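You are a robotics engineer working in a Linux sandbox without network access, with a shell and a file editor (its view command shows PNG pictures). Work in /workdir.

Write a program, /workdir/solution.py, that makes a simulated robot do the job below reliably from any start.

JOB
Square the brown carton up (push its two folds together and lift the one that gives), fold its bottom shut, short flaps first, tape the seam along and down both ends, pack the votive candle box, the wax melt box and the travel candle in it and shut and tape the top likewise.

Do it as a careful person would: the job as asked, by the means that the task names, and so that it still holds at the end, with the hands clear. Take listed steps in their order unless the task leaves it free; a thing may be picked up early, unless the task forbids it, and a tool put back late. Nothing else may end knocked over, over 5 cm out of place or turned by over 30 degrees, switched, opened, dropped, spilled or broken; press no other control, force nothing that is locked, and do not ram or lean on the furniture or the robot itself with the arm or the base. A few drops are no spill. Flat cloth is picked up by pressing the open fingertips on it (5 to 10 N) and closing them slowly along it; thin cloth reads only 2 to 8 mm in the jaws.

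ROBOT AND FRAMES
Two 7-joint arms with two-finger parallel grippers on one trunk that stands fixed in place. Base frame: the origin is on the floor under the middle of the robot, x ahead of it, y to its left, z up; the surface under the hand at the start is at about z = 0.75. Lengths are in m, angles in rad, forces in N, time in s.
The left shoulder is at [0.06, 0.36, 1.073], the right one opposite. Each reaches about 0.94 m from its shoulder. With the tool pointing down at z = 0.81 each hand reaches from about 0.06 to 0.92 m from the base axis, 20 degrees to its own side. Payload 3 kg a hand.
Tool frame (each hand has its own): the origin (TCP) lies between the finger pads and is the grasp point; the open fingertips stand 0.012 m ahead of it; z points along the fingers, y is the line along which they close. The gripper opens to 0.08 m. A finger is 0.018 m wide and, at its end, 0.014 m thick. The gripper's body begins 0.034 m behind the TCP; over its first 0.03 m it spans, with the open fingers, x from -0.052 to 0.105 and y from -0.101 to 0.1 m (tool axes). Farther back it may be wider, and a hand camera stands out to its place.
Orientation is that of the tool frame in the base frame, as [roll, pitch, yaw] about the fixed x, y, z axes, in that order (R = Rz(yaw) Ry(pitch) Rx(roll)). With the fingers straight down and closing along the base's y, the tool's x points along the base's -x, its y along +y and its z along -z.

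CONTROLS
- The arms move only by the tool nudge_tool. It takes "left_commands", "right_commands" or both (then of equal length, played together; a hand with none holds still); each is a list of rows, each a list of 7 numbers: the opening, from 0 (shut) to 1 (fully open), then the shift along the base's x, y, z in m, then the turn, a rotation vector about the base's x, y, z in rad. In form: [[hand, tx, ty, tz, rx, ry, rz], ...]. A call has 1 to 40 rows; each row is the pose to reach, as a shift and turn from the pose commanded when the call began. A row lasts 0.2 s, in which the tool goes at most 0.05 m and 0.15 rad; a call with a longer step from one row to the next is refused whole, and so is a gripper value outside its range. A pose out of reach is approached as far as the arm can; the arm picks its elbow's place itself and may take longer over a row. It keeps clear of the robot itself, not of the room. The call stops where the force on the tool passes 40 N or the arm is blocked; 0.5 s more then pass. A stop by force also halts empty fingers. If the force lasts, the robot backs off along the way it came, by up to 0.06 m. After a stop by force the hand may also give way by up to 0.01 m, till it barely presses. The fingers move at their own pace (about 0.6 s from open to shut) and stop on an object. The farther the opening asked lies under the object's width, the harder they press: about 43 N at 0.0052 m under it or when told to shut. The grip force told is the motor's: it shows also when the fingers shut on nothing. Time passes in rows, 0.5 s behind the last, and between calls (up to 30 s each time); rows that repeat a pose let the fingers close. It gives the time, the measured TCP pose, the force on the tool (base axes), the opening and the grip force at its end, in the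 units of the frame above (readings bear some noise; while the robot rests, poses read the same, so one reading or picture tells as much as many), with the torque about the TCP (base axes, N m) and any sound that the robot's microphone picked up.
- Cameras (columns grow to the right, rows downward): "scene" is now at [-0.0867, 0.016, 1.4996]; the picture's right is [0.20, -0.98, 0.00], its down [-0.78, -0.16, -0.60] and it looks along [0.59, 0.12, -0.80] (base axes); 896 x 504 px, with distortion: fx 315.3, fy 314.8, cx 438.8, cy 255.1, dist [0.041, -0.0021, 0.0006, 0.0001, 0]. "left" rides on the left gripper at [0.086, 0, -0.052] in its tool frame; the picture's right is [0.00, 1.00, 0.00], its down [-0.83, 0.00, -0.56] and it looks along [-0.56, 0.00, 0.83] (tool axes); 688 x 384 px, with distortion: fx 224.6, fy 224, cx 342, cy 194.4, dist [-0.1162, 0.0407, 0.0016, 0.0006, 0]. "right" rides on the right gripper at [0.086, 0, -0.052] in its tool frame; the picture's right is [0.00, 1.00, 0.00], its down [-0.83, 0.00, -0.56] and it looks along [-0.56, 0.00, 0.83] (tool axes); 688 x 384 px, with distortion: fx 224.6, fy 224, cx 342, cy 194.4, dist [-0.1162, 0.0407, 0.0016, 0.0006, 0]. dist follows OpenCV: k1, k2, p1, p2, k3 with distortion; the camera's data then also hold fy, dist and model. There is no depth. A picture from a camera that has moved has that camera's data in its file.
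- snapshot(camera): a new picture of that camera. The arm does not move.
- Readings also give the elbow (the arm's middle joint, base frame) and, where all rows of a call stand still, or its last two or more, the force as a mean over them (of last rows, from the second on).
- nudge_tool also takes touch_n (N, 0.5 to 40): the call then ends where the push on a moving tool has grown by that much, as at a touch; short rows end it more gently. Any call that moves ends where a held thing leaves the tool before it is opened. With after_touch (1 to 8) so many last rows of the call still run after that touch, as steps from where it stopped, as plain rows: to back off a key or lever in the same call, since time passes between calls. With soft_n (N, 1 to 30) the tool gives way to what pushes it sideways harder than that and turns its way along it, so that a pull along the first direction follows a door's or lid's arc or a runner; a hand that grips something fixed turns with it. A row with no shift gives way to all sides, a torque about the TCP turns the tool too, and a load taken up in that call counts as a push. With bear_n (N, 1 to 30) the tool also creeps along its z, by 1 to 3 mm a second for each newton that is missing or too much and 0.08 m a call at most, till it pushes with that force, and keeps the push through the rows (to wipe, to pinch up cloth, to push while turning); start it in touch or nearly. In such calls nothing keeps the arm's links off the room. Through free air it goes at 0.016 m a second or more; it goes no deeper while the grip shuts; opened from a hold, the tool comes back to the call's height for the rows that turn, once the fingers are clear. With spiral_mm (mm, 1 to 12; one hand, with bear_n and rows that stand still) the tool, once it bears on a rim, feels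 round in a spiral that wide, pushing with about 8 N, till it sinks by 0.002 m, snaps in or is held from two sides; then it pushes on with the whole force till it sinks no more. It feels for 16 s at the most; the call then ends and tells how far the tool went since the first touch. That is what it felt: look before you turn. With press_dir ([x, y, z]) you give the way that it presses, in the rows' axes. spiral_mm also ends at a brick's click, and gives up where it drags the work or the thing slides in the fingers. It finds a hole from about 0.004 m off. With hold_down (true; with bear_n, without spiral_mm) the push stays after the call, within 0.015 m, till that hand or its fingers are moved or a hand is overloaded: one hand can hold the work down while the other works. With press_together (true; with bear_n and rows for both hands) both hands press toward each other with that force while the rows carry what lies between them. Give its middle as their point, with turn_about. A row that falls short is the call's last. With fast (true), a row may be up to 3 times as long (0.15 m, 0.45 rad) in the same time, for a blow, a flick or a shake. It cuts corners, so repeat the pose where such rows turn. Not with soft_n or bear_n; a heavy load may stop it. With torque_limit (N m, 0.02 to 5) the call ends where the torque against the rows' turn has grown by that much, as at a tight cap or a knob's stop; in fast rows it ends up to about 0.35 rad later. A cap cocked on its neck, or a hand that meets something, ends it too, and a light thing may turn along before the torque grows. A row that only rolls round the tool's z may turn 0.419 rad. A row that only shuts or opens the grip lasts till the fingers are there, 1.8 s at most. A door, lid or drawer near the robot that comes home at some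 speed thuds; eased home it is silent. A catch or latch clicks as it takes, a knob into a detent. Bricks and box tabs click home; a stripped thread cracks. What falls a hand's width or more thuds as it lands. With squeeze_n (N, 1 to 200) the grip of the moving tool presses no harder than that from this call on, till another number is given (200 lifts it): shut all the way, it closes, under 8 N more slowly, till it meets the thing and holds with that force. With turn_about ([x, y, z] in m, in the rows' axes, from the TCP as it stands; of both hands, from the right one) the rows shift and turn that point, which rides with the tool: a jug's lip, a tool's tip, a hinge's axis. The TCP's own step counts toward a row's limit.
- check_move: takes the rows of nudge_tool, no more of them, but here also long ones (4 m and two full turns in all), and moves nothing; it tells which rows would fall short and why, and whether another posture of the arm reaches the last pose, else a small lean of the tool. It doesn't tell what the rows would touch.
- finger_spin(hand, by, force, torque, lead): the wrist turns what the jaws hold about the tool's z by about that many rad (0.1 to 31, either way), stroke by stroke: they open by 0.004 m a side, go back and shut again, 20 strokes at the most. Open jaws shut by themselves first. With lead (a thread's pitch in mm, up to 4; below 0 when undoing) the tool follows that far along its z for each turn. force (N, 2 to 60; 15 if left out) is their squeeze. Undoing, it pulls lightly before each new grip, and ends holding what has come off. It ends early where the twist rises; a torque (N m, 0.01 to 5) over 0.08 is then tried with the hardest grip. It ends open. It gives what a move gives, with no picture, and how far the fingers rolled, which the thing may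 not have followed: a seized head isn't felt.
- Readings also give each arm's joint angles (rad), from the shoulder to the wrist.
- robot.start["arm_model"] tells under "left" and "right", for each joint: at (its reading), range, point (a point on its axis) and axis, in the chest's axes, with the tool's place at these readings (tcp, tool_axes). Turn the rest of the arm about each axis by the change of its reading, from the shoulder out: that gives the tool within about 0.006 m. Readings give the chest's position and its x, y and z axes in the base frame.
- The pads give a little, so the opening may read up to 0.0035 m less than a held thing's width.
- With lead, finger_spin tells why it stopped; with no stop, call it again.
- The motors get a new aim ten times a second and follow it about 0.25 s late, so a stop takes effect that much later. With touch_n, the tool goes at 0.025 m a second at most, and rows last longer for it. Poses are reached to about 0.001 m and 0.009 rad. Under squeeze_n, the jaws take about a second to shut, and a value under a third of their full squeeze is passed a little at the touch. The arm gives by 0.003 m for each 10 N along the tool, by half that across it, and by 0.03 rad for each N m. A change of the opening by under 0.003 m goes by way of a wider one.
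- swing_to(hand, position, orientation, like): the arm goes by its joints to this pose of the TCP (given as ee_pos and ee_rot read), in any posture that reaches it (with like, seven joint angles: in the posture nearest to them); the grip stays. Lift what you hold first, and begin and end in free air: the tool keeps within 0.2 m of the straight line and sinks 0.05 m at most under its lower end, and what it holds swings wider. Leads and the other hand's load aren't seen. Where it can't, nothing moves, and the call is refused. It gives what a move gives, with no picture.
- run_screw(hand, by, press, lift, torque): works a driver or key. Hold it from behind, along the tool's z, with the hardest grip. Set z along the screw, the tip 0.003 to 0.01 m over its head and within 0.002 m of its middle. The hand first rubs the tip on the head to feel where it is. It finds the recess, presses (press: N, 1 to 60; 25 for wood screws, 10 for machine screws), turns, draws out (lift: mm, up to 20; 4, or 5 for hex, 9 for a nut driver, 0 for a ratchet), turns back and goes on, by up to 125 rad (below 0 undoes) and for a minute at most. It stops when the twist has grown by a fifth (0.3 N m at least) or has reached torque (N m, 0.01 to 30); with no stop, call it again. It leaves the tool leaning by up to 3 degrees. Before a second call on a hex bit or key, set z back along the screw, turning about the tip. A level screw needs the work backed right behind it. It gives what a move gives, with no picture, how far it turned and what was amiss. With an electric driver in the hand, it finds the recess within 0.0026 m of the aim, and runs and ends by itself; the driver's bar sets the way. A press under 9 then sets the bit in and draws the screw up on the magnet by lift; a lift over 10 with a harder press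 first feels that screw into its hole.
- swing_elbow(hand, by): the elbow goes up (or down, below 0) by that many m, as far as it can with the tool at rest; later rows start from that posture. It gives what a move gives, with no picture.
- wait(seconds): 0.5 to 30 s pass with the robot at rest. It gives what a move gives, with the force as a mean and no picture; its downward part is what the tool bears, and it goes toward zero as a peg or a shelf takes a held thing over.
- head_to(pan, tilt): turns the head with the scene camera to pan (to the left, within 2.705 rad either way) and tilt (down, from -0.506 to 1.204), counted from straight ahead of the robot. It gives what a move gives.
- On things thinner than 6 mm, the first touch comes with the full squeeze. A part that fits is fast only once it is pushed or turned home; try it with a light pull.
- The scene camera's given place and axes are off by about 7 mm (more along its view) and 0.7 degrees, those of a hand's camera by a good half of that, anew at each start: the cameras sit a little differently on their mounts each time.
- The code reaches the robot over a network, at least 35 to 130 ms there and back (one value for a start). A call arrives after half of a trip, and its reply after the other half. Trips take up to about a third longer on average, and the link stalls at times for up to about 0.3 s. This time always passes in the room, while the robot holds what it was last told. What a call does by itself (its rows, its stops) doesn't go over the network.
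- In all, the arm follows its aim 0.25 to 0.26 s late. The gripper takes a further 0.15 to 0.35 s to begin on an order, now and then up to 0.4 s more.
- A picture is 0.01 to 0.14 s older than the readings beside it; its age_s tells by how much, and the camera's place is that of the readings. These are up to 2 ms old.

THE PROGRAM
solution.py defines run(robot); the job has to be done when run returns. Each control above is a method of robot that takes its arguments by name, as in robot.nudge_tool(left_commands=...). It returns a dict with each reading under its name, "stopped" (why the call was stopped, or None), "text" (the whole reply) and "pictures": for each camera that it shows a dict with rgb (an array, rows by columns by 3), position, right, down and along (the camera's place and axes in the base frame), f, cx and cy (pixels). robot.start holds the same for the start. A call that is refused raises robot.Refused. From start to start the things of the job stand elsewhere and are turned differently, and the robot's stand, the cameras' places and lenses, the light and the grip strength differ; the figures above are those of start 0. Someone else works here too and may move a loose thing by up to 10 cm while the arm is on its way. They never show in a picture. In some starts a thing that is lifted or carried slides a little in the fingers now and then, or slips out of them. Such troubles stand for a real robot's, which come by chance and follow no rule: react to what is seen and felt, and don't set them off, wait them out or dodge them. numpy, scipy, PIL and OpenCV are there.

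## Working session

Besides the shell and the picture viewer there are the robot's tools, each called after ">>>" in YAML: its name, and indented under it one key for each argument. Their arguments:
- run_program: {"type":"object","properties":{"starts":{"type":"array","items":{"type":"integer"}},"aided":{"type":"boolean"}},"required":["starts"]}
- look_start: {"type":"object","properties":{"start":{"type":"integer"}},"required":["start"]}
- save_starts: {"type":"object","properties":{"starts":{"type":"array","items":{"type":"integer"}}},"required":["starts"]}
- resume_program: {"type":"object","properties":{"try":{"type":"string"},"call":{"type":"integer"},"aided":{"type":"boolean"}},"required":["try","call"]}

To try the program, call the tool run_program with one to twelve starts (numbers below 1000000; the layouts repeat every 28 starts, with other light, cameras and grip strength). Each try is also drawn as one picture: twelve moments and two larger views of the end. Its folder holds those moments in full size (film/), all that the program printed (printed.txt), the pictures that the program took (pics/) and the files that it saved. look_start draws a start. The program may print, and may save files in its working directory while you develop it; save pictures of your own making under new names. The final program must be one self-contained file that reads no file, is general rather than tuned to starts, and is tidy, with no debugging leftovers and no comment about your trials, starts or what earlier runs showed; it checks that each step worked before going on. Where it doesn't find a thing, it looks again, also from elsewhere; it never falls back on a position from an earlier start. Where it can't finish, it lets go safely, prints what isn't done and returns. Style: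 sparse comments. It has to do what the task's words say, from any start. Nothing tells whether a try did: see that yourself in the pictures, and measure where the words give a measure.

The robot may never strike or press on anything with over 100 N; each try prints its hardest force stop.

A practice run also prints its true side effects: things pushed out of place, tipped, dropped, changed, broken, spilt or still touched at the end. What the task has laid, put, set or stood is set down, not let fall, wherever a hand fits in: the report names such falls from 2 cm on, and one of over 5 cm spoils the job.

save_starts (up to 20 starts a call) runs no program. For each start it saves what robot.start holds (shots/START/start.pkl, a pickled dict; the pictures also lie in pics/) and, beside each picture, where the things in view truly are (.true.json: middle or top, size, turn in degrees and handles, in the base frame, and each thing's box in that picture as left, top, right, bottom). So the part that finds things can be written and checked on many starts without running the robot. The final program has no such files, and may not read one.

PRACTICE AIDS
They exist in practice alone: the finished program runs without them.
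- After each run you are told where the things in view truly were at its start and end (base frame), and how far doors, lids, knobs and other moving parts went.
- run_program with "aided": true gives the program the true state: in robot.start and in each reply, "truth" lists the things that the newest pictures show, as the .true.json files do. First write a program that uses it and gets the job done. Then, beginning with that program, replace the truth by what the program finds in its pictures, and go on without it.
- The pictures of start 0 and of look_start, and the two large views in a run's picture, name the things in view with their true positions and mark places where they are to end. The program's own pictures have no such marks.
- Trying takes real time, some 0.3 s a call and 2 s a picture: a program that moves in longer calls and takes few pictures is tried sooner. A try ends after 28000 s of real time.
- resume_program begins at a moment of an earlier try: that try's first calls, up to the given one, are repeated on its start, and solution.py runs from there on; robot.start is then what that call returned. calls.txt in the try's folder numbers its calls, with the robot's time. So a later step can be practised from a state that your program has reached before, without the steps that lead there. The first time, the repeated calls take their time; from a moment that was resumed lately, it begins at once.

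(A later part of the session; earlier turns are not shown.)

>>> run_program:
  starts: [41,50,55,35,36,40,43,44,45,52,53,54]
  aided: true

```text
start 41: the program ran to its end; ended at 226 s after 60 calls; force stops 0; side effects: none; picture: runs/072_start41/film.png
truly, at the start (base frame, m): votive candle box middle [0.834, -0.268, 0.77], turned 99.0 degrees; brown carton inside top [0.587, -0.28, 0.823], turned -122.0 degrees; wax melt box middle [0.847, -0.062, 0.764], turned -118.0 degrees; travel candle middle [0.931, -0.158, 0.77], turned 18.0 degrees; brown carton back wall middle [0.55, -0.421, 0.761], turned to 178.0 degrees (shut 90.0, open 0.0); brown carton back bottom flap middle [0.478, -0.377, 0.761], turned to 0.0 degrees (shut 90.0, open 0.0); brown carton right bottom flap middle [0.466, -0.405, 0.754], turned to -0.0 degrees (shut 90.0, open 0.0); brown carton back top flap middle [0.621, -0.465, 0.761], turned to 0.0 degrees (shut 90.0, open 0.0); red tape gun middle [0.428, -0.622, 0.779], turned -49.0 degrees; brown carton front bottom flap middle [0.552, -0.258, 0.752], turned to 0.0 degrees (shut 90.0, open 0.0); brown carton left wall middle [0.639, -0.277, 0.758], turned to 2.0 degrees (shut 90.0, open 0.0); brown carton left bottom flap middle [0.571, -0.235, 0.758], turned to 0.0 degrees (shut 90.0, open 0.0); brown carton front top flap middle [0.695, -0.346, 0.752], turned to 0.0 degrees (shut 90.0, open 0.0); brown carton left top flap middle [0.707, -0.319, 0.758], turned to 0.0 degrees (shut 90.0, open 0.0); carton leaflet middle [0.87, -0.675, 0.883], turned -140.0 degrees
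truly, at the end (base frame, m): brown carton middle [0.623, -0.302, 0.752], turned -122.0 degrees; votive candle box middle [0.834, -0.268, 0.77], turned 99.0 degrees; brown carton inside top [0.587, -0.28, 0.823], turned -122.0 degrees; wax melt box middle [0.847, -0.062, 0.764], turned -118.0 degrees; travel candle middle [0.931, -0.158, 0.77], turned 18.0 degrees; brown carton back wall middle [0.55, -0.421, 0.761], turned to 178.0 degrees (shut 90.0, open 0.0); brown carton left bottom flap middle [0.571, -0.235, 0.758], turned to 0.0 degrees (shut 90.0, open 0.0); red tape gun middle [0.428, -0.622, 0.779], turned -49.0 degrees; brown carton back top flap middle [0.621, -0.465, 0.761], turned to 0.0 degrees (shut 90.0, open 0.0); brown carton back bottom flap middle [0.478, -0.377, 0.761], turned to 0.0 degrees (shut 90.0, open 0.0); brown carton front bottom flap middle [0.552, -0.258, 0.752], turned to 0.0 degrees (shut 90.0, open 0.0); brown carton left wall middle [0.639, -0.277, 0.758], turned to 2.0 degrees (shut 90.0, open 0.0); brown carton left top flap middle [0.707, -0.319, 0.758], turned to 0.0 degrees (shut 90.0, open 0.0); brown carton front top flap middle [0.695, -0.346, 0.752], turned to 0.0 degrees (shut 90.0, open 0.0)
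truly, parts that move: brown carton back wall turns from 90 (shut) to 0 (open) degrees: 178 at the start, 178 to 178 on the way, 178 at the end; brown carton back bottom flap turns from 90 (shut) to 0 (open) degrees: 0 at the start, 0 to 0 on the way, 0 at the end; brown carton right bottom flap turns from 90 (shut) to 0 (open) degrees: -0 at the start, -0 to -0 on the way, -0 at the end; brown carton back top flap turns from 90 (shut) to 0 (open) degrees: 0 at the start, 0 to 0 on the way, 0 at the end; brown carton front bottom flap turns from 90 (shut) to 0 (open) degrees: 0 at the start, 0 to 0 on the way, 0 at the end; brown carton left wall turns from 90 (shut) to 0 (open) degrees: 2 at the start, 2 to 2 on the way, 2 at the end; brown carton left bottom flap turns from 90 (shut) to 0 (open) degrees: 0 at the start, 0 to 0 on the way, 0 at the end; brown carton front top flap turns from 90 (shut) to 0 (open) degrees: 0 at the start, 0 to 0 on the way, 0 at the end
Trouble in square: there is no room on the table
Trouble in square: there is no room on the table
Trouble in square: there is no room on the table
Trouble in square: there is no room on the table
Trouble in square: there is no room on the table
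Trouble in square: there is no room on the table
UNDONE squaring the carton up, shutting and taping the bottom, packing the votive candle box, packing the wax melt box, packing the travel candle, shutting and taping the top

start 50: the program ran to its end; ended at 1279 s after 772 calls; force stops 0; side effects: none; picture: runs/072_start50/film.png
truly, at the start (base frame, m): votive candle box middle [0.784, -0.136, 0.77], turned 22.0 degrees; brown carton inside top [0.665, -0.315, 0.823], turned -120.0 degrees; wax melt box middle [0.709, -0.086, 0.764], turned -138.0 degrees; travel candle middle [0.863, -0.048, 0.77], turned 47.0 degrees; brown carton back bottom flap middle [0.558, -0.415, 0.761], turned to 0.0 degrees (shut 90.0, open 0.0); brown carton right bottom flap middle [0.547, -0.443, 0.754], turned to -0.0 degrees (shut 90.0, open 0.0); brown carton front bottom flap middle [0.629, -0.294, 0.752], turned to 0.0 degrees (shut 90.0, open 0.0); brown carton left bottom flap middle [0.647, -0.27, 0.758], turned to 0.0 degrees (shut 90.0, open 0.0); brown carton back wall middle [0.631, -0.457, 0.761], turned to 178.0 degrees (shut 90.0, open 0.0); red tape gun middle [0.434, -0.565, 0.779], turned -28.0 degrees; brown carton left wall middle [0.716, -0.31, 0.758], turned to 2.0 degrees (shut 90.0, open 0.0); brown carton back top flap middle [0.703, -0.499, 0.761], turned to 0.0 degrees (shut 90.0, open 0.0); brown carton left top flap middle [0.785, -0.35, 0.758], turned to 0.0 degrees (shut 90.0, open 0.0)
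truly, at the end (base frame, m): brown carton middle [0.603, -0.374, 0.8], turned -166.0 degrees; brown carton right top flap middle [0.518, -0.32, 0.844], turned to 89.8 degrees (shut 90.0, open 0.0); brown carton right wall middle [0.483, -0.33, 0.8], turned to 87.3 degrees (shut 90.0, open 0.0); brown carton back top flap middle [0.57, -0.271, 0.848], turned to 90.2 degrees (shut 90.0, open 0.0); brown carton front top flap middle [0.594, -0.339, 0.848], turned to 90.2 degrees (shut 90.0, open 0.0); brown carton back wall middle [0.561, -0.236, 0.8], turned to 92.7 degrees (shut 90.0, open 0.0); brown carton left top flap middle [0.647, -0.29, 0.844], turned to 89.8 degrees (shut 90.0, open 0.0); red tape gun middle [0.436, -0.564, 0.779], turned -27.0 degrees
truly, parts that move: brown carton back bottom flap turns from 90 (shut) to 0 (open) degrees: 0 at the start, -1.5 to 90.3 on the way, 90 at the end; brown carton right bottom flap turns from 90 (shut) to 0 (open) degrees: -0 at the start, -0 to 106 on the way, 89.7 at the end; brown carton front bottom flap turns from 90 (shut) to 0 (open) degrees: 0 at the start, -1.7 to 90.4 on the way, 90 at the end; brown carton left bottom flap turns from 90 (shut) to 0 (open) degrees: 0 at the start, 0 to 105 on the way, 89.7 at the end; brown carton back wall turns from 90 (shut) to 0 (open) degrees: 178 at the start, 45 to 178 on the way, 92.7 at the end; brown carton left wall turns from 90 (shut) to 0 (open) degrees: 2 at the start, 2 to 135 on the way, 87.3 at the end; brown carton back top flap turns from 90 (shut) to 0 (open) degrees: 0 at the start, -91.8 to 90.3 on the way, 90.2 at the end; brown carton left top flap turns from 90 (shut) to 0 (open) degrees: 0 at the start, -0.2 to 102.7 on the way, 89.8 at the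 end
  AUDIT 353 apart -0.002 (38, 30)
Trouble in seal: the tape did not take
DONE

start 55: the program ran to its end; ended at 866 s after 419 calls; force stops 0; side effects: none; picture: runs/072_start55/film.png
truly, at the start (base frame, m): votive candle box middle [0.429, 0.472, 0.77], turned 140.0 degrees; brown carton inside top [0.412, 0.229, 0.823], turned -124.0 degrees; wax melt box middle [0.321, 0.411, 0.764], turned 66.0 degrees; travel candle middle [0.536, 0.458, 0.77], turned -53.0 degrees; carton leaflet middle [0.695, 0.122, 0.883], turned -93.0 degrees; brown carton front top flap middle [0.516, 0.158, 0.752], turned to 0.0 degrees (shut 90.0, open 0.0); brown carton left top flap middle [0.53, 0.185, 0.758], turned to 0.0 degrees (shut 90.0, open 0.0); brown carton back top flap middle [0.438, 0.042, 0.761], turned to 0.0 degrees (shut 90.0, open 0.0); red tape gun middle [0.554, -0.2, 0.779], turned 5.0 degrees; brown carton left wall middle [0.464, 0.23, 0.758], turned to 2.0 degrees (shut 90.0, open 0.0); brown carton left bottom flap middle [0.398, 0.275, 0.758], turned to 0.0 degrees (shut 90.0, open 0.0); brown carton back wall middle [0.368, 0.089, 0.761], turned to 178.0 degrees (shut 90.0, open 0.0); brown carton front bottom flap middle [0.378, 0.252, 0.752], turned to 0.0 degrees (shut 90.0, open 0.0); brown carton back bottom flap middle [0.299, 0.136, 0.761], turned to 0.0 degrees (shut 90.0, open 0.0)
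truly, at the end (base frame, m): brown carton middle [0.404, 0.173, 0.869], turned 166.0 degrees; votive candle box middle [0.429, 0.472, 0.77], turned 140.0 degrees; brown carton inside top [0.387, 0.103, 0.911], turned 166.0 degrees; wax melt box middle [0.321, 0.411, 0.764], turned 66.0 degrees; travel candle middle [0.536, 0.458, 0.77], turned -53.0 degrees; brown carton front bottom flap middle [0.397, 0.146, 0.939], turned to 51.9 degrees (shut 90.0, open 0.0); brown carton back bottom flap middle [0.375, 0.061, 0.939], turned to 52.0 degrees (shut 90.0, open 0.0); brown carton right bottom flap middle [0.322, 0.119, 0.915], turned to 87.4 degrees (shut 90.0, open 0.0); brown carton left bottom flap middle [0.451, 0.088, 0.915], turned to 87.4 degrees (shut 90.0, open 0.0); brown carton right wall middle [0.287, 0.127, 0.869], turned to 89.2 degrees (shut 90.0, open 0.0); brown carton back wall middle [0.368, 0.034, 0.869], turned to 90.8 degrees (shut 90.0, open 0.0); brown carton left wall middle [0.485, 0.079, 0.869], turned to 89.2 degrees (shut 90.0, open 0.0); brown carton right top flap middle [0.287, 0.128, 0.789], turned to -0.0 degrees (shut 90.0, open 0.0); red tape gun middle [0.405, -0.087, 0.799], turned 15.0 degrees; brown carton front top flap middle [0.404, 0.172, 0.785], turned to 1.6 degrees (shut 90.0, open 0.0); brown carton back top flap middle [0.368, 0.034, 0.785], turned to 0.3 degrees (shut 90.0, open 0.0)
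truly, parts that move: brown carton front top flap turns from 90 (shut) to 0 (open) degrees: 0 at the start, -0.6 to 3.9 on the way, 1.6 at the end; brown carton left top flap turns from 90 (shut) to 0 (open) degrees: 0 at the start, 0 to 0 on the way, 0 at the end; brown carton back top flap turns from 90 (shut) to 0 (open) degrees: 0 at the start, -1.2 to 1.8 on the way, 0.3 at the end; brown carton left wall turns from 90 (shut) to 0 (open) degrees: 2 at the start, 2 to 135 on the way, 89.2 at the end; brown carton left bottom flap turns from 90 (shut) to 0 (open) degrees: 0 at the start, 0 to 105.4 on the way, 87.4 at the end; brown carton back wall turns from 90 (shut) to 0 (open) degrees: 178 at the start, 45 to 178 on the way, 90.8 at the end; brown carton front bottom flap turns from 90 (shut) to 0 (open) degrees: 0 at the start, -1.5 to 90.3 on the way, 51.9 at the end; brown carton back bottom flap turns from 90 (shut) to 0 (open) degrees: 0 at the start, -1.7 to 90.4 on the way, 52 at the end
Trouble in seal: the right hand cannot reach its place
  STOP 281.6 stopped in row 12 (right hand): the held thing left the tool; the commanded pose is now the measured one [('right', array([0.03
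Trouble in lay_gun: the tape gun slipped out
  STOP 314.1 stopped in row 3 (right hand): the held thing left the tool; the commanded pose is now the measured one [('right', array([0.043
Trouble in lay_gun: the tape gun slipped out
Trouble in seal: the right hand cannot reach its place
Trouble in seal: the right hand cannot reach its place
Trouble in seal: the right hand cannot reach its place
UNDONE shutting and taping the bottom, packing the votive candle box, packing the wax melt box, packing the travel candle, shutting and taping the top, putting the tape gun back

start 35: the program ran to its end; ended at 1015 s after 635 calls; force stops 1, the hardest at 54 N; side effects: none; picture: runs/072_start35/film.png
truly, at the start (base frame, m): brown carton middle [0.476, 0.154, 0.752], turned -85.0 degrees; votive candle box middle [0.67, 0.336, 0.77], turned 17.0 degrees; brown carton inside top [0.434, 0.151, 0.823], turned -85.0 degrees; wax melt box middle [0.447, 0.32, 0.764], turned 153.0 degrees; travel candle middle [0.531, 0.444, 0.77], turned 160.0 degrees; brown carton back bottom flap middle [0.405, 0.008, 0.761], turned to 0.0 degrees (shut 90.0, open 0.0); brown carton back wall middle [0.488, 0.015, 0.761], turned to 178.0 degrees (shut 90.0, open 0.0); brown carton front bottom flap middle [0.393, 0.148, 0.752], turned to 0.0 degrees (shut 90.0, open 0.0); brown carton left bottom flap middle [0.394, 0.178, 0.758], turned to 0.0 degrees (shut 90.0, open 0.0); brown carton back top flap middle [0.572, 0.022, 0.761], turned to 0.0 degrees (shut 90.0, open 0.0); brown carton left wall middle [0.474, 0.185, 0.758], turned to 2.0 degrees (shut 90.0, open 0.0); brown carton front top flap middle [0.56, 0.161, 0.752], turned to 0.0 degrees (shut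 90.0, open 0.0); brown carton left top flap middle [0.554, 0.191, 0.758], turned to 0.0 degrees (shut 90.0, open 0.0)
truly, at the end (base frame, m): brown carton middle [0.518, 0.02, 0.8], turned -176.0 degrees; brown carton inside top [0.513, 0.092, 0.758], turned -176.0 degrees; red tape gun middle [0.656, -0.216, 0.779], turned 0.0 degrees; advent candle middle [0.605, -0.465, 0.808], turned 90.0 degrees; advent candle middle [0.55, -0.465, 0.808], turned 90.0 degrees; candle block middle [0.55, -0.465, 0.765], turned -90.0 degrees; advent candle middle [0.495, -0.465, 0.808], turned 90.0 degrees; brown carton back top flap middle [0.504, 0.127, 0.848], turned to 90.2 degrees (shut 90.0, open 0.0); brown carton right top flap middle [0.443, 0.088, 0.844], turned to 89.8 degrees (shut 90.0, open 0.0); brown carton back wall middle [0.502, 0.163, 0.8], turned to 92.7 degrees (shut 90.0, open 0.0); brown carton front top flap middle [0.515, 0.056, 0.848], turned to 90.2 degrees (shut 90.0, open 0.0); brown carton left top flap middle [0.576, 0.094, 0.844], turned to 89.8 degrees (shut 90.0, open 0.0); brown carton right wall middle [0.408, 0.085, 0.8], turned to 87.3 degrees (shut 90.0, open 0.0); brown carton left wall middle [0.611, 0.098, 0.8], turned to 87.3 degrees (shut 90.0, open 0.0); carton leaflet middle [0.834, 0.084, 0.883], turned -90.0 degrees; candle cup middle [0.46, -0.602, 0.778], turned 90.0 degrees
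truly, parts that move: brown carton back bottom flap turns from 90 (shut) to 0 (open) degrees: 0 at the start, -1.3 to 90.3 on the way, 90 at the end; brown carton back wall turns from 90 (shut) to 0 (open) degrees: 178 at the start, 45 to 178 on the way, 92.7 at the end; brown carton front bottom flap turns from 90 (shut) to 0 (open) degrees: 0 at the start, -1.7 to 90.4 on the way, 90 at the end; brown carton left bottom flap turns from 90 (shut) to 0 (open) degrees: 0 at the start, 0 to 104.7 on the way, 89.7 at the end; brown carton back top flap turns from 90 (shut) to 0 (open) degrees: 0 at the start, -94.4 to 90.3 on the way, 90.2 at the end; brown carton left wall turns from 90 (shut) to 0 (open) degrees: 2 at the start, 2 to 135 on the way, 87.3 at the end; brown carton front top flap turns from 90 (shut) to 0 (open) degrees: 0 at the start, -92.2 to 90.4 on the way, 90.2 at the end; brown carton left top flap turns from 90 (shut) to 0 (open) degrees: 0 at the start, 0 to 103.2 on the way, 89.8 at the end
Trouble in square: there is no clear way for the left arm
  STOP 960.4 stopped in row 6 (right hand): the force on the tool passed its limit at 54 N (the readings are from after the [('right', array
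Trouble in lay_gun: stopped in row 6 (right hand): the force on the tool passed its limit at 54 N (the readings are from after the stop); th
DONE

start 36: the program ran to its end; ended at 954 s after 594 calls; force stops 0; side effects: none; picture: runs/072_start36/film.png
truly, at the start (base frame, m): votive candle box middle [0.524, 0.444, 0.77], turned -107.0 degrees; brown carton inside top [0.643, 0.209, 0.823], turned -121.0 degrees; wax melt box middle [0.766, 0.359, 0.764], turned 40.0 degrees; travel candle middle [0.729, 0.481, 0.77], turned -144.0 degrees; brown carton right bottom flap middle [0.524, 0.082, 0.754], turned to -0.0 degrees (shut 90.0, open 0.0); brown carton back bottom flap middle [0.536, 0.11, 0.761], turned to 0.0 degrees (shut 90.0, open 0.0); brown carton right wall middle [0.593, 0.041, 0.754], turned to 2.0 degrees (shut 90.0, open 0.0); brown carton back wall middle [0.608, 0.067, 0.761], turned to 178.0 degrees (shut 90.0, open 0.0); brown carton left bottom flap middle [0.626, 0.254, 0.758], turned to 0.0 degrees (shut 90.0, open 0.0); brown carton back top flap middle [0.68, 0.024, 0.761], turned to 0.0 degrees (shut 90.0, open 0.0); brown carton front bottom flap middle [0.607, 0.23, 0.752], turned to 0.0 degrees (shut 90.0, open 0.0); red tape gun middle [0.659, -0.163, 0.779], turned 5.0 degrees
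truly, at the end (base frame, m): brown carton middle [0.594, -0.015, 0.8], turned -175.0 degrees; brown carton right top flap middle [0.519, 0.052, 0.844], turned to 89.8 degrees (shut 90.0, open 0.0); brown carton right wall middle [0.484, 0.047, 0.8], turned to 87.3 degrees (shut 90.0, open 0.0); brown carton back top flap middle [0.579, 0.092, 0.848], turned to 90.2 degrees (shut 90.0, open 0.0); brown carton front top flap middle [0.591, 0.02, 0.848], turned to 90.2 degrees (shut 90.0, open 0.0); brown carton back wall middle [0.576, 0.127, 0.8], turned to 92.7 degrees (shut 90.0, open 0.0); brown carton left top flap middle [0.651, 0.06, 0.844], turned to 89.8 degrees (shut 90.0, open 0.0); red tape gun middle [0.661, -0.16, 0.779], turned 5.0 degrees
truly, parts that move: brown carton right bottom flap turns from 90 (shut) to 0 (open) degrees: -0 at the start, -0 to 105 on the way, 89.7 at the end; brown carton back bottom flap turns from 90 (shut) to 0 (open) degrees: 0 at the start, -1.5 to 90.3 on the way, 90 at the end; brown carton right wall turns from 90 (shut) to 0 (open) degrees: 2 at the start, 2 to 89.8 on the way, 87.3 at the end; brown carton back wall turns from 90 (shut) to 0 (open) degrees: 178 at the start, 45 to 178 on the way, 92.7 at the end; brown carton left bottom flap turns from 90 (shut) to 0 (open) degrees: 0 at the start, 0 to 104.7 on the way, 89.7 at the end; brown carton back top flap turns from 90 (shut) to 0 (open) degrees: 0 at the start, -94.4 to 90.3 on the way, 90.2 at the end; brown carton front bottom flap turns from 90 (shut) to 0 (open) degrees: 0 at the start, -1.7 to 90.4 on the way, 90 at the end; brown carton left wall turns from 90 (shut) to 0 (open) degrees: 2 at the start, 2 to 135 on the way, 87.3 at the end
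DONE

start 40: the program ran to its end; ended at 971 s after 612 calls; force stops 0; side effects: none; picture: runs/072_start40/film.png
truly, at the start (base frame, m): votive candle box middle [0.391, 0.373, 0.77], turned 87.0 degrees; brown carton inside top [0.521, 0.225, 0.823], turned -115.0 degrees; wax melt box middle [0.457, 0.522, 0.764], turned 69.0 degrees; travel candle middle [0.657, 0.455, 0.77], turned 174.0 degrees; brown carton back wall middle [0.5, 0.081, 0.761], turned to 178.0 degrees (shut 90.0, open 0.0); brown carton back bottom flap middle [0.424, 0.117, 0.761], turned to 0.0 degrees (shut 90.0, open 0.0); brown carton back top flap middle [0.576, 0.045, 0.761], turned to 0.0 degrees (shut 90.0, open 0.0); red tape gun middle [0.484, -0.12, 0.779], turned 6.0 degrees; brown carton front bottom flap middle [0.484, 0.243, 0.752], turned to 0.0 degrees (shut 90.0, open 0.0); brown carton left wall middle [0.572, 0.235, 0.758], turned to 2.0 degrees (shut 90.0, open 0.0); brown carton front top flap middle [0.635, 0.172, 0.752], turned to 0.0 degrees (shut 90.0, open 0.0); brown carton left bottom flap middle [0.5, 0.269, 0.758], turned to 0.0 degrees (shut 90.0, open 0.0); brown carton left top flap middle [0.645, 0.2, 0.758], turned to 0.0 degrees (shut 90.0, open 0.0); carton leaflet middle [0.808, 0.204, 0.883], turned -91.0 degrees
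truly, at the end (base frame, m): brown carton middle [0.473, 0.16, 0.8], turned 3.0 degrees; brown carton left top flap middle [0.413, 0.087, 0.844], turned to 89.9 degrees (shut 90.0, open 0.0); brown carton left wall middle [0.377, 0.084, 0.8], turned to 87.4 degrees (shut 90.0, open 0.0); brown carton front top flap middle [0.474, 0.124, 0.848], turned to 90.2 degrees (shut 90.0, open 0.0); brown carton back top flap middle [0.484, 0.053, 0.848], turned to 90.1 degrees (shut 90.0, open 0.0); brown carton back wall middle [0.486, 0.017, 0.8], turned to 92.6 degrees (shut 90.0, open 0.0); brown carton right top flap middle [0.545, 0.09, 0.844], turned to 89.9 degrees (shut 90.0, open 0.0); red tape gun middle [0.488, -0.119, 0.779], turned 6.0 degrees; carton leaflet middle [0.811, 0.205, 0.883], turned -90.0 degrees
truly, parts that move: brown carton back wall turns from 90 (shut) to 0 (open) degrees: 178 at the start, 45 to 178 on the way, 92.6 at the end; brown carton back bottom flap turns from 90 (shut) to 0 (open) degrees: 0 at the start, -1.7 to 90.4 on the way, 90 at the end; brown carton back top flap turns from 90 (shut) to 0 (open) degrees: 0 at the start, -92.4 to 90.4 on the way, 90.1 at the end; brown carton front bottom flap turns from 90 (shut) to 0 (open) degrees: 0 at the start, -1.4 to 90.3 on the way, 90 at the end; brown carton left wall turns from 90 (shut) to 0 (open) degrees: 2 at the start, 2 to 135 on the way, 87.4 at the end; brown carton front top flap turns from 90 (shut) to 0 (open) degrees: 0 at the start, -92.9 to 90.3 on the way, 90.2 at the end; brown carton left bottom flap turns from 90 (shut) to 0 (open) degrees: 0 at the start, 0 to 105.2 on the way, 89.7 at the end; brown carton left top flap turns from 90 (shut) to 0 (open) degrees: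 0 at the start, 0 to 101.3 on the way, 89.9 at the end
DONE

start 43: the program ran to its end; ended at 1309 s after 774 calls; force stops 0; side effects: none; picture: runs/072_start43/film.png
truly, at the start (base frame, m): votive candle box middle [0.557, 0.447, 0.77], turned -63.0 degrees; brown carton inside top [0.487, 0.142, 0.823], turned -101.0 degrees; wax melt box middle [0.447, 0.43, 0.764], turned -94.0 degrees; travel candle middle [0.692, 0.363, 0.77], turned 143.0 degrees; brown carton back top flap middle [0.585, -0.019, 0.761], turned to 0.0 degrees (shut 90.0, open 0.0); brown carton back wall middle [0.502, -0.003, 0.761], turned to 178.0 degrees (shut 90.0, open 0.0); brown carton front top flap middle [0.611, 0.118, 0.752], turned to 0.0 degrees (shut 90.0, open 0.0); brown carton left top flap middle [0.613, 0.149, 0.758], turned to 0.0 degrees (shut 90.0, open 0.0); brown carton back bottom flap middle [0.42, 0.012, 0.761], turned to 0.0 degrees (shut 90.0, open 0.0); brown carton left wall middle [0.534, 0.164, 0.758], turned to 2.0 degrees (shut 90.0, open 0.0); red tape gun middle [0.482, -0.197, 0.779], turned 9.0 degrees; carton leaflet middle [0.85, 0.076, 0.883], turned -86.0 degrees; brown carton front bottom flap middle [0.446, 0.15, 0.752], turned to 0.0 degrees (shut 90.0, open 0.0); brown carton left bottom flap middle [0.456, 0.179, 0.758], turned to 0.0 degrees (shut 90.0, open 0.0)
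truly, at the end (base frame, m): brown carton middle [0.512, 0.017, 0.8], turned -176.0 degrees; brown carton right top flap middle [0.437, 0.085, 0.844], turned to 89.7 degrees (shut 90.0, open 0.0); brown carton right wall middle [0.402, 0.081, 0.8], turned to 87.3 degrees (shut 90.0, open 0.0); brown carton back top flap middle [0.497, 0.124, 0.848], turned to 89.9 degrees (shut 90.0, open 0.0); brown carton front top flap middle [0.509, 0.052, 0.848], turned to 89.9 degrees (shut 90.0, open 0.0); brown carton back wall middle [0.495, 0.159, 0.8], turned to 92.7 degrees (shut 90.0, open 0.0); brown carton left top flap middle [0.569, 0.092, 0.844], turned to 89.7 degrees (shut 90.0, open 0.0); brown carton left wall middle [0.605, 0.096, 0.8], turned to 87.3 degrees (shut 90.0, open 0.0); red tape gun middle [0.492, -0.196, 0.779], turned 9.0 degrees
truly, parts that move: brown carton back top flap turns from 90 (shut) to 0 (open) degrees: 0 at the start, -93.7 to 90.3 on the way, 89.9 at the end; brown carton back wall turns from 90 (shut) to 0 (open) degrees: 178 at the start, 45 to 178 on the way, 92.7 at the end; brown carton front top flap turns from 90 (shut) to 0 (open) degrees: 0 at the start, -93.1 to 90.4 on the way, 89.9 at the end; brown carton left top flap turns from 90 (shut) to 0 (open) degrees: 0 at the start, -0.7 to 103.5 on the way, 89.7 at the end; brown carton back bottom flap turns from 90 (shut) to 0 (open) degrees: 0 at the start, -0.5 to 90.3 on the way, 90 at the end; brown carton left wall turns from 90 (shut) to 0 (open) degrees: 2 at the start, 2 to 135 on the way, 87.3 at the end; brown carton front bottom flap turns from 90 (shut) to 0 (open) degrees: 0 at the start, -1.7 to 90.4 on the way, 89.9 at the end; brown carton left bottom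 flap turns from 90 (shut) to 0 (open) degrees: 0 at the start, 0 to 106.7 on the way, 89.7 at the end
Trouble in seal: the tape did not take
  AUDIT 705 left limit 0.45 agility 0.18 ['head -0.006', 'walls -0.006', 'leaflets -0.006', 'votive candle box -0.006', 'wax melt box -0.006
  AUDIT 710 left limit 0.45 agility 0.18 ['head -0.021', 'walls -0.021', 'leaflets -0.021', 'votive candle box -0.021', 'wax melt box -0.021
Trouble in pack: there is no clear way for the left arm
  AUDIT 743 left limit 0.54 agility 0.29 ['head -0.048', 'walls -0.048', 'leaflets -0.048', 'votive candle box -0.048', 'wax melt box -0.048
Trouble in pack: there is no clear way for the left arm
  AUDIT 777 left limit 0.60 agility 0.36 ['head -0.060', 'walls -0.060', 'leaflets -0.060', 'votive candle box -0.060', 'wax melt box -0.060
  TEXT 779 ['the left forearm leant on something, up to 22 N']
DONE

start 44: the program ran to its end; ended at 957 s after 579 calls; force stops 0; side effects: none; picture: runs/072_start44/film.png
truly, at the start (base frame, m): votive candle box middle [0.551, 0.367, 0.77], turned 45.0 degrees; brown carton inside top [0.491, 0.164, 0.823], turned -105.0 degrees; wax melt box middle [0.437, 0.369, 0.764], turned 66.0 degrees; travel candle middle [0.693, 0.33, 0.77], turned -25.0 degrees; brown carton back top flap middle [0.575, -0.004, 0.761], turned to 0.0 degrees (shut 90.0, open 0.0); brown carton front top flap middle [0.613, 0.131, 0.752], turned to 0.0 degrees (shut 90.0, open 0.0); brown carton left top flap middle [0.617, 0.161, 0.758], turned to 0.0 degrees (shut 90.0, open 0.0); brown carton back wall middle [0.495, 0.018, 0.761], turned to 178.0 degrees (shut 90.0, open 0.0); carton leaflet middle [0.875, 0.114, 0.883], turned -93.0 degrees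; brown carton left bottom flap middle [0.463, 0.204, 0.758], turned to 0.0 degrees (shut 90.0, open 0.0); brown carton left wall middle [0.54, 0.182, 0.758], turned to 2.0 degrees (shut 90.0, open 0.0); brown carton front bottom flap middle [0.451, 0.176, 0.752], turned to 0.0 degrees (shut 90.0, open 0.0); brown carton back bottom flap middle [0.414, 0.041, 0.761], turned to 0.0 degrees (shut 90.0, open 0.0); red tape gun middle [0.597, -0.261, 0.779], turned -16.0 degrees
truly, at the end (base frame, m): brown carton middle [0.519, 0.017, 0.8], turned -177.0 degrees; brown carton right top flap middle [0.445, 0.086, 0.844], turned to 89.8 degrees (shut 90.0, open 0.0); brown carton right wall middle [0.41, 0.082, 0.8], turned to 87.3 degrees (shut 90.0, open 0.0); brown carton back top flap middle [0.506, 0.124, 0.848], turned to 90.2 degrees (shut 90.0, open 0.0); brown carton front top flap middle [0.517, 0.052, 0.848], turned to 90.2 degrees (shut 90.0, open 0.0); brown carton back wall middle [0.504, 0.16, 0.8], turned to 92.7 degrees (shut 90.0, open 0.0); brown carton left top flap middle [0.578, 0.091, 0.844], turned to 89.8 degrees (shut 90.0, open 0.0); red tape gun middle [0.602, -0.261, 0.779], turned -15.0 degrees
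truly, parts that move: brown carton back top flap turns from 90 (shut) to 0 (open) degrees: 0 at the start, -93.4 to 90.3 on the way, 90.2 at the end; brown carton front top flap turns from 90 (shut) to 0 (open) degrees: 0 at the start, -92.2 to 90.4 on the way, 90.2 at the end; brown carton left top flap turns from 90 (shut) to 0 (open) degrees: 0 at the start, 0 to 103.6 on the way, 89.8 at the end; brown carton back wall turns from 90 (shut) to 0 (open) degrees: 178 at the start, 45 to 178 on the way, 92.7 at the end; brown carton left bottom flap turns from 90 (shut) to 0 (open) degrees: 0 at the start, 0 to 105.3 on the way, 89.7 at the end; brown carton left wall turns from 90 (shut) to 0 (open) degrees: 2 at the start, 2 to 135 on the way, 87.3 at the end; brown carton front bottom flap turns from 90 (shut) to 0 (open) degrees: 0 at the start, -1.7 to 90.4 on the way, 90 at the end; brown carton back bottom flap turns from 90 (shut) to 0 (open) degrees: 0 at the start, -1.5 to 90.3 on the way, 90 at the end
DONE

start 45: the program ran to its end; ended at 1113 s after 695 calls; force stops 0; side effects: none; picture: runs/072_start45/film.png
truly, at the start (base frame, m): brown carton middle [0.441, 0.101, 0.752], turned -5.0 degrees; votive candle box middle [0.416, 0.333, 0.77], turned 115.0 degrees; brown carton inside top [0.437, 0.059, 0.823], turned -5.0 degrees; wax melt box middle [0.589, 0.297, 0.764], turned 7.0 degrees; travel candle middle [0.513, 0.407, 0.77], turned 18.0 degrees; brown carton back bottom flap middle [0.573, 0.006, 0.761], turned to 0.0 degrees (shut 90.0, open 0.0); brown carton back wall middle [0.58, 0.09, 0.761], turned to 178.0 degrees (shut 90.0, open 0.0); brown carton front bottom flap middle [0.434, 0.018, 0.752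], turned to 0.0 degrees (shut 90.0, open 0.0); brown carton front top flap middle [0.448, 0.185, 0.752], turned to 0.0 degrees (shut 90.0, open 0.0); brown carton left top flap middle [0.417, 0.183, 0.758], turned to 0.0 degrees (shut 90.0, open 0.0); brown carton left bottom flap middle [0.404, 0.024, 0.758], turned to 0.0 degrees (shut 90.0, open 0.0); brown carton left wall middle [0.411, 0.104, 0.758], turned to 2.0 degrees (shut 90.0, open 0.0); red tape gun middle [0.537, -0.149, 0.779], turned 6.0 degrees; brown carton back top flap middle [0.587, 0.173, 0.761], turned to 0.0 degrees (shut 90.0, open 0.0); carton leaflet middle [0.81, 0.176, 0.883], turned -100.0 degrees
truly, at the end (base frame, m): brown carton middle [0.475, 0.142, 0.8], turned 2.0 degrees; brown carton left top flap middle [0.415, 0.069, 0.844], turned to 89.8 degrees (shut 90.0, open 0.0); brown carton left wall middle [0.38, 0.066, 0.8], turned to 87.3 degrees (shut 90.0, open 0.0); brown carton front top flap middle [0.477, 0.106, 0.848], turned to 90.1 degrees (shut 90.0, open 0.0); brown carton back top flap middle [0.486, 0.034, 0.848], turned to 90.0 degrees (shut 90.0, open 0.0); brown carton back wall middle [0.487, -0.001, 0.8], turned to 92.7 degrees (shut 90.0, open 0.0); brown carton right top flap middle [0.548, 0.071, 0.844], turned to 89.8 degrees (shut 90.0, open 0.0); red tape gun middle [0.549, -0.151, 0.779], turned 5.0 degrees; carton leaflet middle [0.81, 0.176, 0.883], turned -100.0 degrees
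truly, parts that move: brown carton back bottom flap turns from 90 (shut) to 0 (open) degrees: 0 at the start, -1.7 to 90.4 on the way, 90 at the end; brown carton back wall turns from 90 (shut) to 0 (open) degrees: 178 at the start, 45 to 178 on the way, 92.7 at the end; brown carton front bottom flap turns from 90 (shut) to 0 (open) degrees: 0 at the start, -1.1 to 90.3 on the way, 90 at the end; brown carton front top flap turns from 90 (shut) to 0 (open) degrees: 0 at the start, -94 to 90.3 on the way, 90.1 at the end; brown carton left top flap turns from 90 (shut) to 0 (open) degrees: 0 at the start, 0 to 102 on the way, 89.8 at the end; brown carton left bottom flap turns from 90 (shut) to 0 (open) degrees: 0 at the start, 0 to 105.5 on the way, 89.7 at the end; brown carton left wall turns from 90 (shut) to 0 (open) degrees: 2 at the start, 2 to 135 on the way, 87.3 at the end; brown carton back top flap turns from 90 (shut) to 0 (open) degrees: 0 at the start, -93.3 to 90.4 on the way, 90 at the end
  AUDIT 596 apart -0.003 (12, 12)
  AUDIT 604 left limit 0.40 agility 0.15 ['head -0.025', 'walls -0.025', 'leaflets -0.025', 'wax melt box -0.025', 'travel candle -0.025', '
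Trouble in pack: there is no clear way for the left arm
  AUDIT 620 left limit 0.49 agility 0.31 ['head -0.052', 'walls -0.052', 'leaflets -0.052', 'wax melt box -0.052', 'travel candle -0.052', '
  TEXT 622 ['the left forearm leant on something, up to 19 N']
  STOP 621.7 stopped in row 3 (left hand): the arm was blocked (forearm on something outside); the commanded pose is now th [('left', array(
  AUDIT 622 left limit 0.54 agility 0.36 ['head -0.051', 'walls -0.051', 'leaflets -0.051', 'wax melt box -0.051', 'travel candle -0.051', '
  TEXT 624 ['the left forearm leant on something, up to 55 N']
DONE

start 52: the program ran to its end; ended at 1156 s after 694 calls; force stops 1, the hardest at 40 N; side effects: none; picture: runs/072_start52/film.png
truly, at the start (base frame, m): votive candle box middle [0.577, 0.391, 0.77], turned 179.0 degrees; brown carton inside top [0.607, 0.196, 0.823], turned -81.0 degrees; wax melt box middle [0.496, 0.513, 0.764], turned -94.0 degrees; travel candle middle [0.623, 0.533, 0.77], turned -92.0 degrees; brown carton back bottom flap middle [0.586, 0.051, 0.761], turned to 0.0 degrees (shut 90.0, open 0.0); brown carton left bottom flap middle [0.565, 0.22, 0.758], turned to 0.0 degrees (shut 90.0, open 0.0); brown carton right bottom flap middle [0.594, 0.022, 0.754], turned to -0.0 degrees (shut 90.0, open 0.0); brown carton front bottom flap middle [0.565, 0.19, 0.752], turned to 0.0 degrees (shut 90.0, open 0.0); brown carton left wall middle [0.644, 0.232, 0.758], turned to 2.0 degrees (shut 90.0, open 0.0); red tape gun middle [0.578, -0.154, 0.779], turned 4.0 degrees; brown carton back wall middle [0.669, 0.064, 0.761], turned to 178.0 degrees (shut 90.0, open 0.0); brown carton left top flap middle [0.723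, 0.244, 0.758], turned to 0.0 degrees (shut 90.0, open 0.0)
truly, at the end (base frame, m): brown carton middle [0.504, -0.018, 0.8], turned -176.0 degrees; brown carton right top flap middle [0.429, 0.05, 0.844], turned to 89.8 degrees (shut 90.0, open 0.0); brown carton right wall middle [0.394, 0.046, 0.8], turned to 87.4 degrees (shut 90.0, open 0.0); brown carton back top flap middle [0.489, 0.089, 0.848], turned to 90.2 degrees (shut 90.0, open 0.0); brown carton front top flap middle [0.501, 0.018, 0.848], turned to 90.2 degrees (shut 90.0, open 0.0); brown carton back wall middle [0.487, 0.125, 0.8], turned to 92.6 degrees (shut 90.0, open 0.0); brown carton left top flap middle [0.561, 0.057, 0.844], turned to 89.8 degrees (shut 90.0, open 0.0); red tape gun middle [0.581, -0.162, 0.779], turned 5.0 degrees
truly, parts that move: brown carton back bottom flap turns from 90 (shut) to 0 (open) degrees: 0 at the start, -1.5 to 90.3 on the way, 90 at the end; brown carton left bottom flap turns from 90 (shut) to 0 (open) degrees: 0 at the start, 0 to 106.6 on the way, 89.7 at the end; brown carton right bottom flap turns from 90 (shut) to 0 (open) degrees: -0 at the start, -0.1 to 106.1 on the way, 89.7 at the end; brown carton front bottom flap turns from 90 (shut) to 0 (open) degrees: 0 at the start, -1.7 to 90.4 on the way, 90 at the end; brown carton left wall turns from 90 (shut) to 0 (open) degrees: 2 at the start, 2 to 135 on the way, 87.4 at the end; brown carton back wall turns from 90 (shut) to 0 (open) degrees: 178 at the start, 45 to 178 on the way, 92.6 at the end; brown carton left top flap turns from 90 (shut) to 0 (open) degrees: 0 at the start, 0 to 103.5 on the way, 89.8 at the end; brown carton back top flap turns from 90 (shut) to 0 (open) degrees: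 0 at the start, -93.2 to 90.3 on the way, 90.2 at the end
  STOP 64.2 stopped in row 5 (left hand): the force on the tool passed its limit at 40 N (the readings are from after the  [('left', array([
Trouble in square: stopped in row 5 (left hand): the force on the tool passed its limit at 40 N (the readings are from after the stop); the 
  AUDIT 707 apart -0.002 (12, 12)
DONE

start 53: the program ran to its end; ended at 980 s after 599 calls; force stops 0; side effects: none; picture: runs/072_start53/film.png
truly, at the start (base frame, m): votive candle box middle [0.578, 0.528, 0.77], turned 170.0 degrees; brown carton inside top [0.501, 0.193, 0.823], turned -93.0 degrees; wax melt box middle [0.537, 0.388, 0.764], turned -36.0 degrees; travel candle middle [0.432, 0.36, 0.77], turned -82.0 degrees; brown carton back top flap middle [0.619, 0.046, 0.761], turned to 0.0 degrees (shut 90.0, open 0.0); brown carton back wall middle [0.536, 0.051, 0.761], turned to 178.0 degrees (shut 90.0, open 0.0); carton leaflet middle [0.79, 0.2, 0.883], turned -83.0 degrees; red tape gun middle [0.678, -0.185, 0.779], turned -4.0 degrees; brown carton front top flap middle [0.627, 0.186, 0.752], turned to 0.0 degrees (shut 90.0, open 0.0); brown carton back bottom flap middle [0.452, 0.055, 0.761], turned to 0.0 degrees (shut 90.0, open 0.0); brown carton left top flap middle [0.625, 0.216, 0.758], turned to 0.0 degrees (shut 90.0, open 0.0); brown carton left wall middle [0.545, 0.22, 0.758], turned to 2.0 degrees (shut 90.0, open 0.0); brown carton front bottom flap middle [0.46, 0.195, 0.752], turned to 0.0 degrees (shut 90.0, open 0.0); brown carton left bottom flap middle [0.465, 0.225, 0.758], turned to 0.0 degrees (shut 90.0, open 0.0)
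truly, at the end (base frame, m): brown carton middle [0.505, 0.011, 0.8], turned -177.0 degrees; brown carton right top flap middle [0.432, 0.081, 0.844], turned to 89.9 degrees (shut 90.0, open 0.0); brown carton right wall middle [0.397, 0.078, 0.8], turned to 87.4 degrees (shut 90.0, open 0.0); brown carton back top flap middle [0.493, 0.119, 0.848], turned to 90.2 degrees (shut 90.0, open 0.0); brown carton front top flap middle [0.503, 0.047, 0.848], turned to 90.2 degrees (shut 90.0, open 0.0); brown carton back wall middle [0.492, 0.154, 0.8], turned to 92.6 degrees (shut 90.0, open 0.0); brown carton left top flap middle [0.565, 0.084, 0.844], turned to 89.9 degrees (shut 90.0, open 0.0); carton leaflet middle [0.79, 0.2, 0.883], turned -83.0 degrees; red tape gun middle [0.678, -0.185, 0.779], turned -4.0 degrees
truly, parts that move: brown carton back top flap turns from 90 (shut) to 0 (open) degrees: 0 at the start, -93.5 to 90.3 on the way, 90.2 at the end; brown carton back wall turns from 90 (shut) to 0 (open) degrees: 178 at the start, 45 to 178 on the way, 92.6 at the end; brown carton front top flap turns from 90 (shut) to 0 (open) degrees: 0 at the start, -92.7 to 90.4 on the way, 90.2 at the end; brown carton back bottom flap turns from 90 (shut) to 0 (open) degrees: 0 at the start, -1.5 to 90.3 on the way, 90 at the end; brown carton left top flap turns from 90 (shut) to 0 (open) degrees: 0 at the start, -0.2 to 103.3 on the way, 89.9 at the end; brown carton left wall turns from 90 (shut) to 0 (open) degrees: 2 at the start, 2 to 135 on the way, 87.4 at the end; brown carton front bottom flap turns from 90 (shut) to 0 (open) degrees: 0 at the start, -1.7 to 90.4 on the way, 90 at the end; brown carton left bottom flap turns from 90 (shut) to 0 (open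) degrees: 0 at the start, 0 to 106.3 on the way, 89.7 at the end
DONE

start 54: the program ran to its end; ended at 968 s after 590 calls; force stops 0; side effects: none; picture: runs/072_start54/film.png
truly, at the start (base frame, m): votive candle box middle [0.57, 0.375, 0.77], turned -86.0 degrees; brown carton inside top [0.554, 0.19, 0.823], turned -82.0 degrees; wax melt box middle [0.423, 0.348, 0.764], turned -94.0 degrees; travel candle middle [0.585, 0.501, 0.77], turned -172.0 degrees; brown carton back bottom flap middle [0.531, 0.046, 0.761], turned to 0.0 degrees (shut 90.0, open 0.0); brown carton front bottom flap middle [0.513, 0.185, 0.752], turned to 0.0 degrees (shut 90.0, open 0.0); brown carton back wall middle [0.614, 0.057, 0.761], turned to 178.0 degrees (shut 90.0, open 0.0); brown carton left bottom flap middle [0.512, 0.215, 0.758], turned to 0.0 degrees (shut 90.0, open 0.0); brown carton left wall middle [0.592, 0.226, 0.758], turned to 2.0 degrees (shut 90.0, open 0.0); brown carton back top flap middle [0.697, 0.068, 0.761], turned to 0.0 degrees (shut 90.0, open 0.0); red tape gun middle [0.57, -0.135, 0.779], turned -13.0 degrees; brown carton front top flap middle [0.679, 0.207, 0.752], turned to 0.0 degrees (shut 90.0, open 0.0); brown carton left top flap middle [0.671, 0.236, 0.758], turned to 0.0 degrees (shut 90.0, open 0.0)
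truly, at the end (base frame, m): brown carton middle [0.504, -0.002, 0.8], turned -177.0 degrees; brown carton right top flap middle [0.43, 0.068, 0.844], turned to 89.8 degrees (shut 90.0, open 0.0); brown carton right wall middle [0.395, 0.064, 0.8], turned to 87.3 degrees (shut 90.0, open 0.0); brown carton back top flap middle [0.491, 0.106, 0.848], turned to 90.2 degrees (shut 90.0, open 0.0); brown carton front top flap middle [0.502, 0.034, 0.848], turned to 90.2 degrees (shut 90.0, open 0.0); brown carton back wall middle [0.489, 0.141, 0.8], turned to 92.7 degrees (shut 90.0, open 0.0); brown carton left top flap middle [0.563, 0.072, 0.844], turned to 89.8 degrees (shut 90.0, open 0.0); red tape gun middle [0.574, -0.135, 0.779], turned -13.0 degrees
truly, parts that move: brown carton back bottom flap turns from 90 (shut) to 0 (open) degrees: 0 at the start, -1.4 to 90.3 on the way, 90 at the end; brown carton front bottom flap turns from 90 (shut) to 0 (open) degrees: 0 at the start, -1.7 to 90.4 on the way, 90 at the end; brown carton back wall turns from 90 (shut) to 0 (open) degrees: 178 at the start, 45 to 178 on the way, 92.7 at the end; brown carton left bottom flap turns from 90 (shut) to 0 (open) degrees: 0 at the start, 0 to 106.7 on the way, 89.7 at the end; brown carton left wall turns from 90 (shut) to 0 (open) degrees: 2 at the start, 2 to 135 on the way, 87.3 at the end; brown carton back top flap turns from 90 (shut) to 0 (open) degrees: 0 at the start, -93.7 to 90.4 on the way, 90.2 at the end; brown carton front top flap turns from 90 (shut) to 0 (open) degrees: 0 at the start, -92.7 to 90.4 on the way, 90.2 at the end; brown carton left top flap turns from 90 (shut) to 0 (open) degrees: 0 at the start, -0.5 to 104.2 on the way, 89.8 at the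 end
  AUDIT 569 apart -0.002 (12, 12)
DONE
```

```bash
cd /workdir && echo "--- 41"; grep -vE "vacant|mounts" runs/072_start41/log.txt | cut -c1-190 | head -16; echo "--- 55"; grep -E "^site|^table|== .*(seal|gun)|LOW|RETRY|held \[| gun " runs/072_start55/log.txt | cut -c1-170 | head -24; grep -E "^site|^table" runs/070_start55/log.txt runs/070_start41/log.txt | cut -c1-260 | head -6
```

```text
--- 41
== 0survey call 0 t 0
14 SEE tape (0.3978, -0.6120, 311.2) err 1,1,0.2 [wax  n37 a0.49 f0.45 m0.83; trav n53 a0.51 f0.50 m0.84; all n1544 a0.90 f0.78]
14 SEE voti (0.8266, -0.2714, 135.5) err -7,-3,36.5 []
14 SEE wax  (0.8475, -0.0615, 61.7) err 0,0,-0.3 []
14 SEE trav (0.9323, -0.1583, 18.5) err 1,-0,0.0 []
14 SEE flat (0.5873, -0.3616, -31.9) err 1,-0,-0.2 v [] sq2
table (0.8446, 0.0624, -45.0) leaflets [(0.8141, -0.6011, -51.0), (0.2351, -1.1071, -46.0)] clutter [(-0.17, -1.13, 0.13, -0.83), (0.0, -1.19, 0.14, -1.05), (0.02, -1.1, 0.39, -0.74)]
== 1plan call 5 t 14
site (0.5850, -0.3200, 24.0) turning (0.5464, -0.3809, 34.0)
== 2square call 5 t 14
Trouble in square: there is no room on the table
  RETRY 14 square:1929 lay_flat:1898 squaring_site:1412 cheapest:1347 
== 3review call 10 t 48
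50 SEE flat (0.5883, -0.3606, -31.8) err 2,1,-0.1 v [flat n437 a0.88 f0.73] sq2
== 4plan call 15 t 50
site (0.5850, -0.3200, 24.0) turning (0.5464, -0.3809, 34.0)
--- 55
table (0.2530, 0.6400, 0.0) leaflets [(0.6028, 0.1270, -3.0), (0.6460, -0.6260, -2.0)] clutter [(0.31, -0.87, 0.58, -0.51), (0.36, -0.48, 0.55, -0.38)]
site (0.3900, 0.0700, -3.0) turning (0.4699, 0.0658, -3.0)
== 10seal call 103 t 203
  held [ 3.1 -1.2 -4.3] [1.  0.7] 68 0.83
269 gun 0.0218 31.0 L -2,0,16 R 0,0,-4 B= sq87 @1,-1,-2.5
  LOW 269 right -0.00 [-0.   1.8  2.3  2.   1.8  0.4  3.7]
  RETRY 269 seal:2068 bring_gun:2078 enter:472 
== 11lay_gun call 143 t 275
  held [-3.1 -0.8 -1.9] [ 0.1 -0. ] 78 0.97
Trouble in lay_gun: the tape gun slipped out
  RETRY 282 lay_gun:2127 
== 13take_gun call 156 t 291
  held [ 1.6 -0.6 -3.2] [0.4 0.5] 70 0.89
311 gun 0.0218 31.2 L 0,0,0 R 1,0,-3 Bf53 Bk53 Bl89 Br89 sq88 @-0,1,-0.1
== 14lay_gun call 166 t 311
  held [-2.1 -0.6 -1.8] [-0.  -0.1] 75 0.96
Trouble in lay_gun: the tape gun slipped out
  RETRY 314 lay_gun:2127 
== 16take_gun call 179 t 322
  held [ 1.7 -0.7 -2.9] [0.4 0.7] 74 0.85
339 gun 0.0219 30.7 L 0,0,0 R 0,-1,-5 Bf53 Bk53 Bl89 Br89 sq88 @1,0,-0.3
== 17lay_gun call 189 t 339
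  held [-2.7 -0.6 -2.3] [0.5 0. ] 79 0.95
site (0.3900, 0.0700, -3.0) turning (0.4699, 0.0658, -3.0)
runs/070_start55/log.txt:table (0.2530, 0.6400, 0.0) leaflets [(0.6030, 0.1300, -4.0), (0.6400, -0.6190, 0.0)] clutter [(0.32, -0.87, 0.59, -0.51), (0.36, -0.48, 0.55, -0.39)]
runs/070_start55/log.txt:site (0.3900, 0.0550, 3.0) turning (0.4699, 0.0592, 3.0)
runs/070_start55/log.txt:site (0.3900, 0.0550, 3.0) turning (0.4699, 0.0592, 3.0)
runs/070_start55/log.txt:site (0.3900, 0.0550, 3.0) turning (0.4699, 0.0592, 3.0)
runs/070_start55/log.txt:site (0.3900, 0.0550, 3.0) turning (0.4699, 0.0592, 3.0)
runs/070_start41/log.txt:table (0.8502, 0.0639, -45.5) leaflets [(0.8116, -0.6014, -49.5), (0.2312, -1.1081, -45.5)] clutter [(-0.17, -1.13, 0.13, -0.83), (0.01, -1.19, 0.15, -1.05), (0.06, -1.1, 0.37, -0.8)]
```

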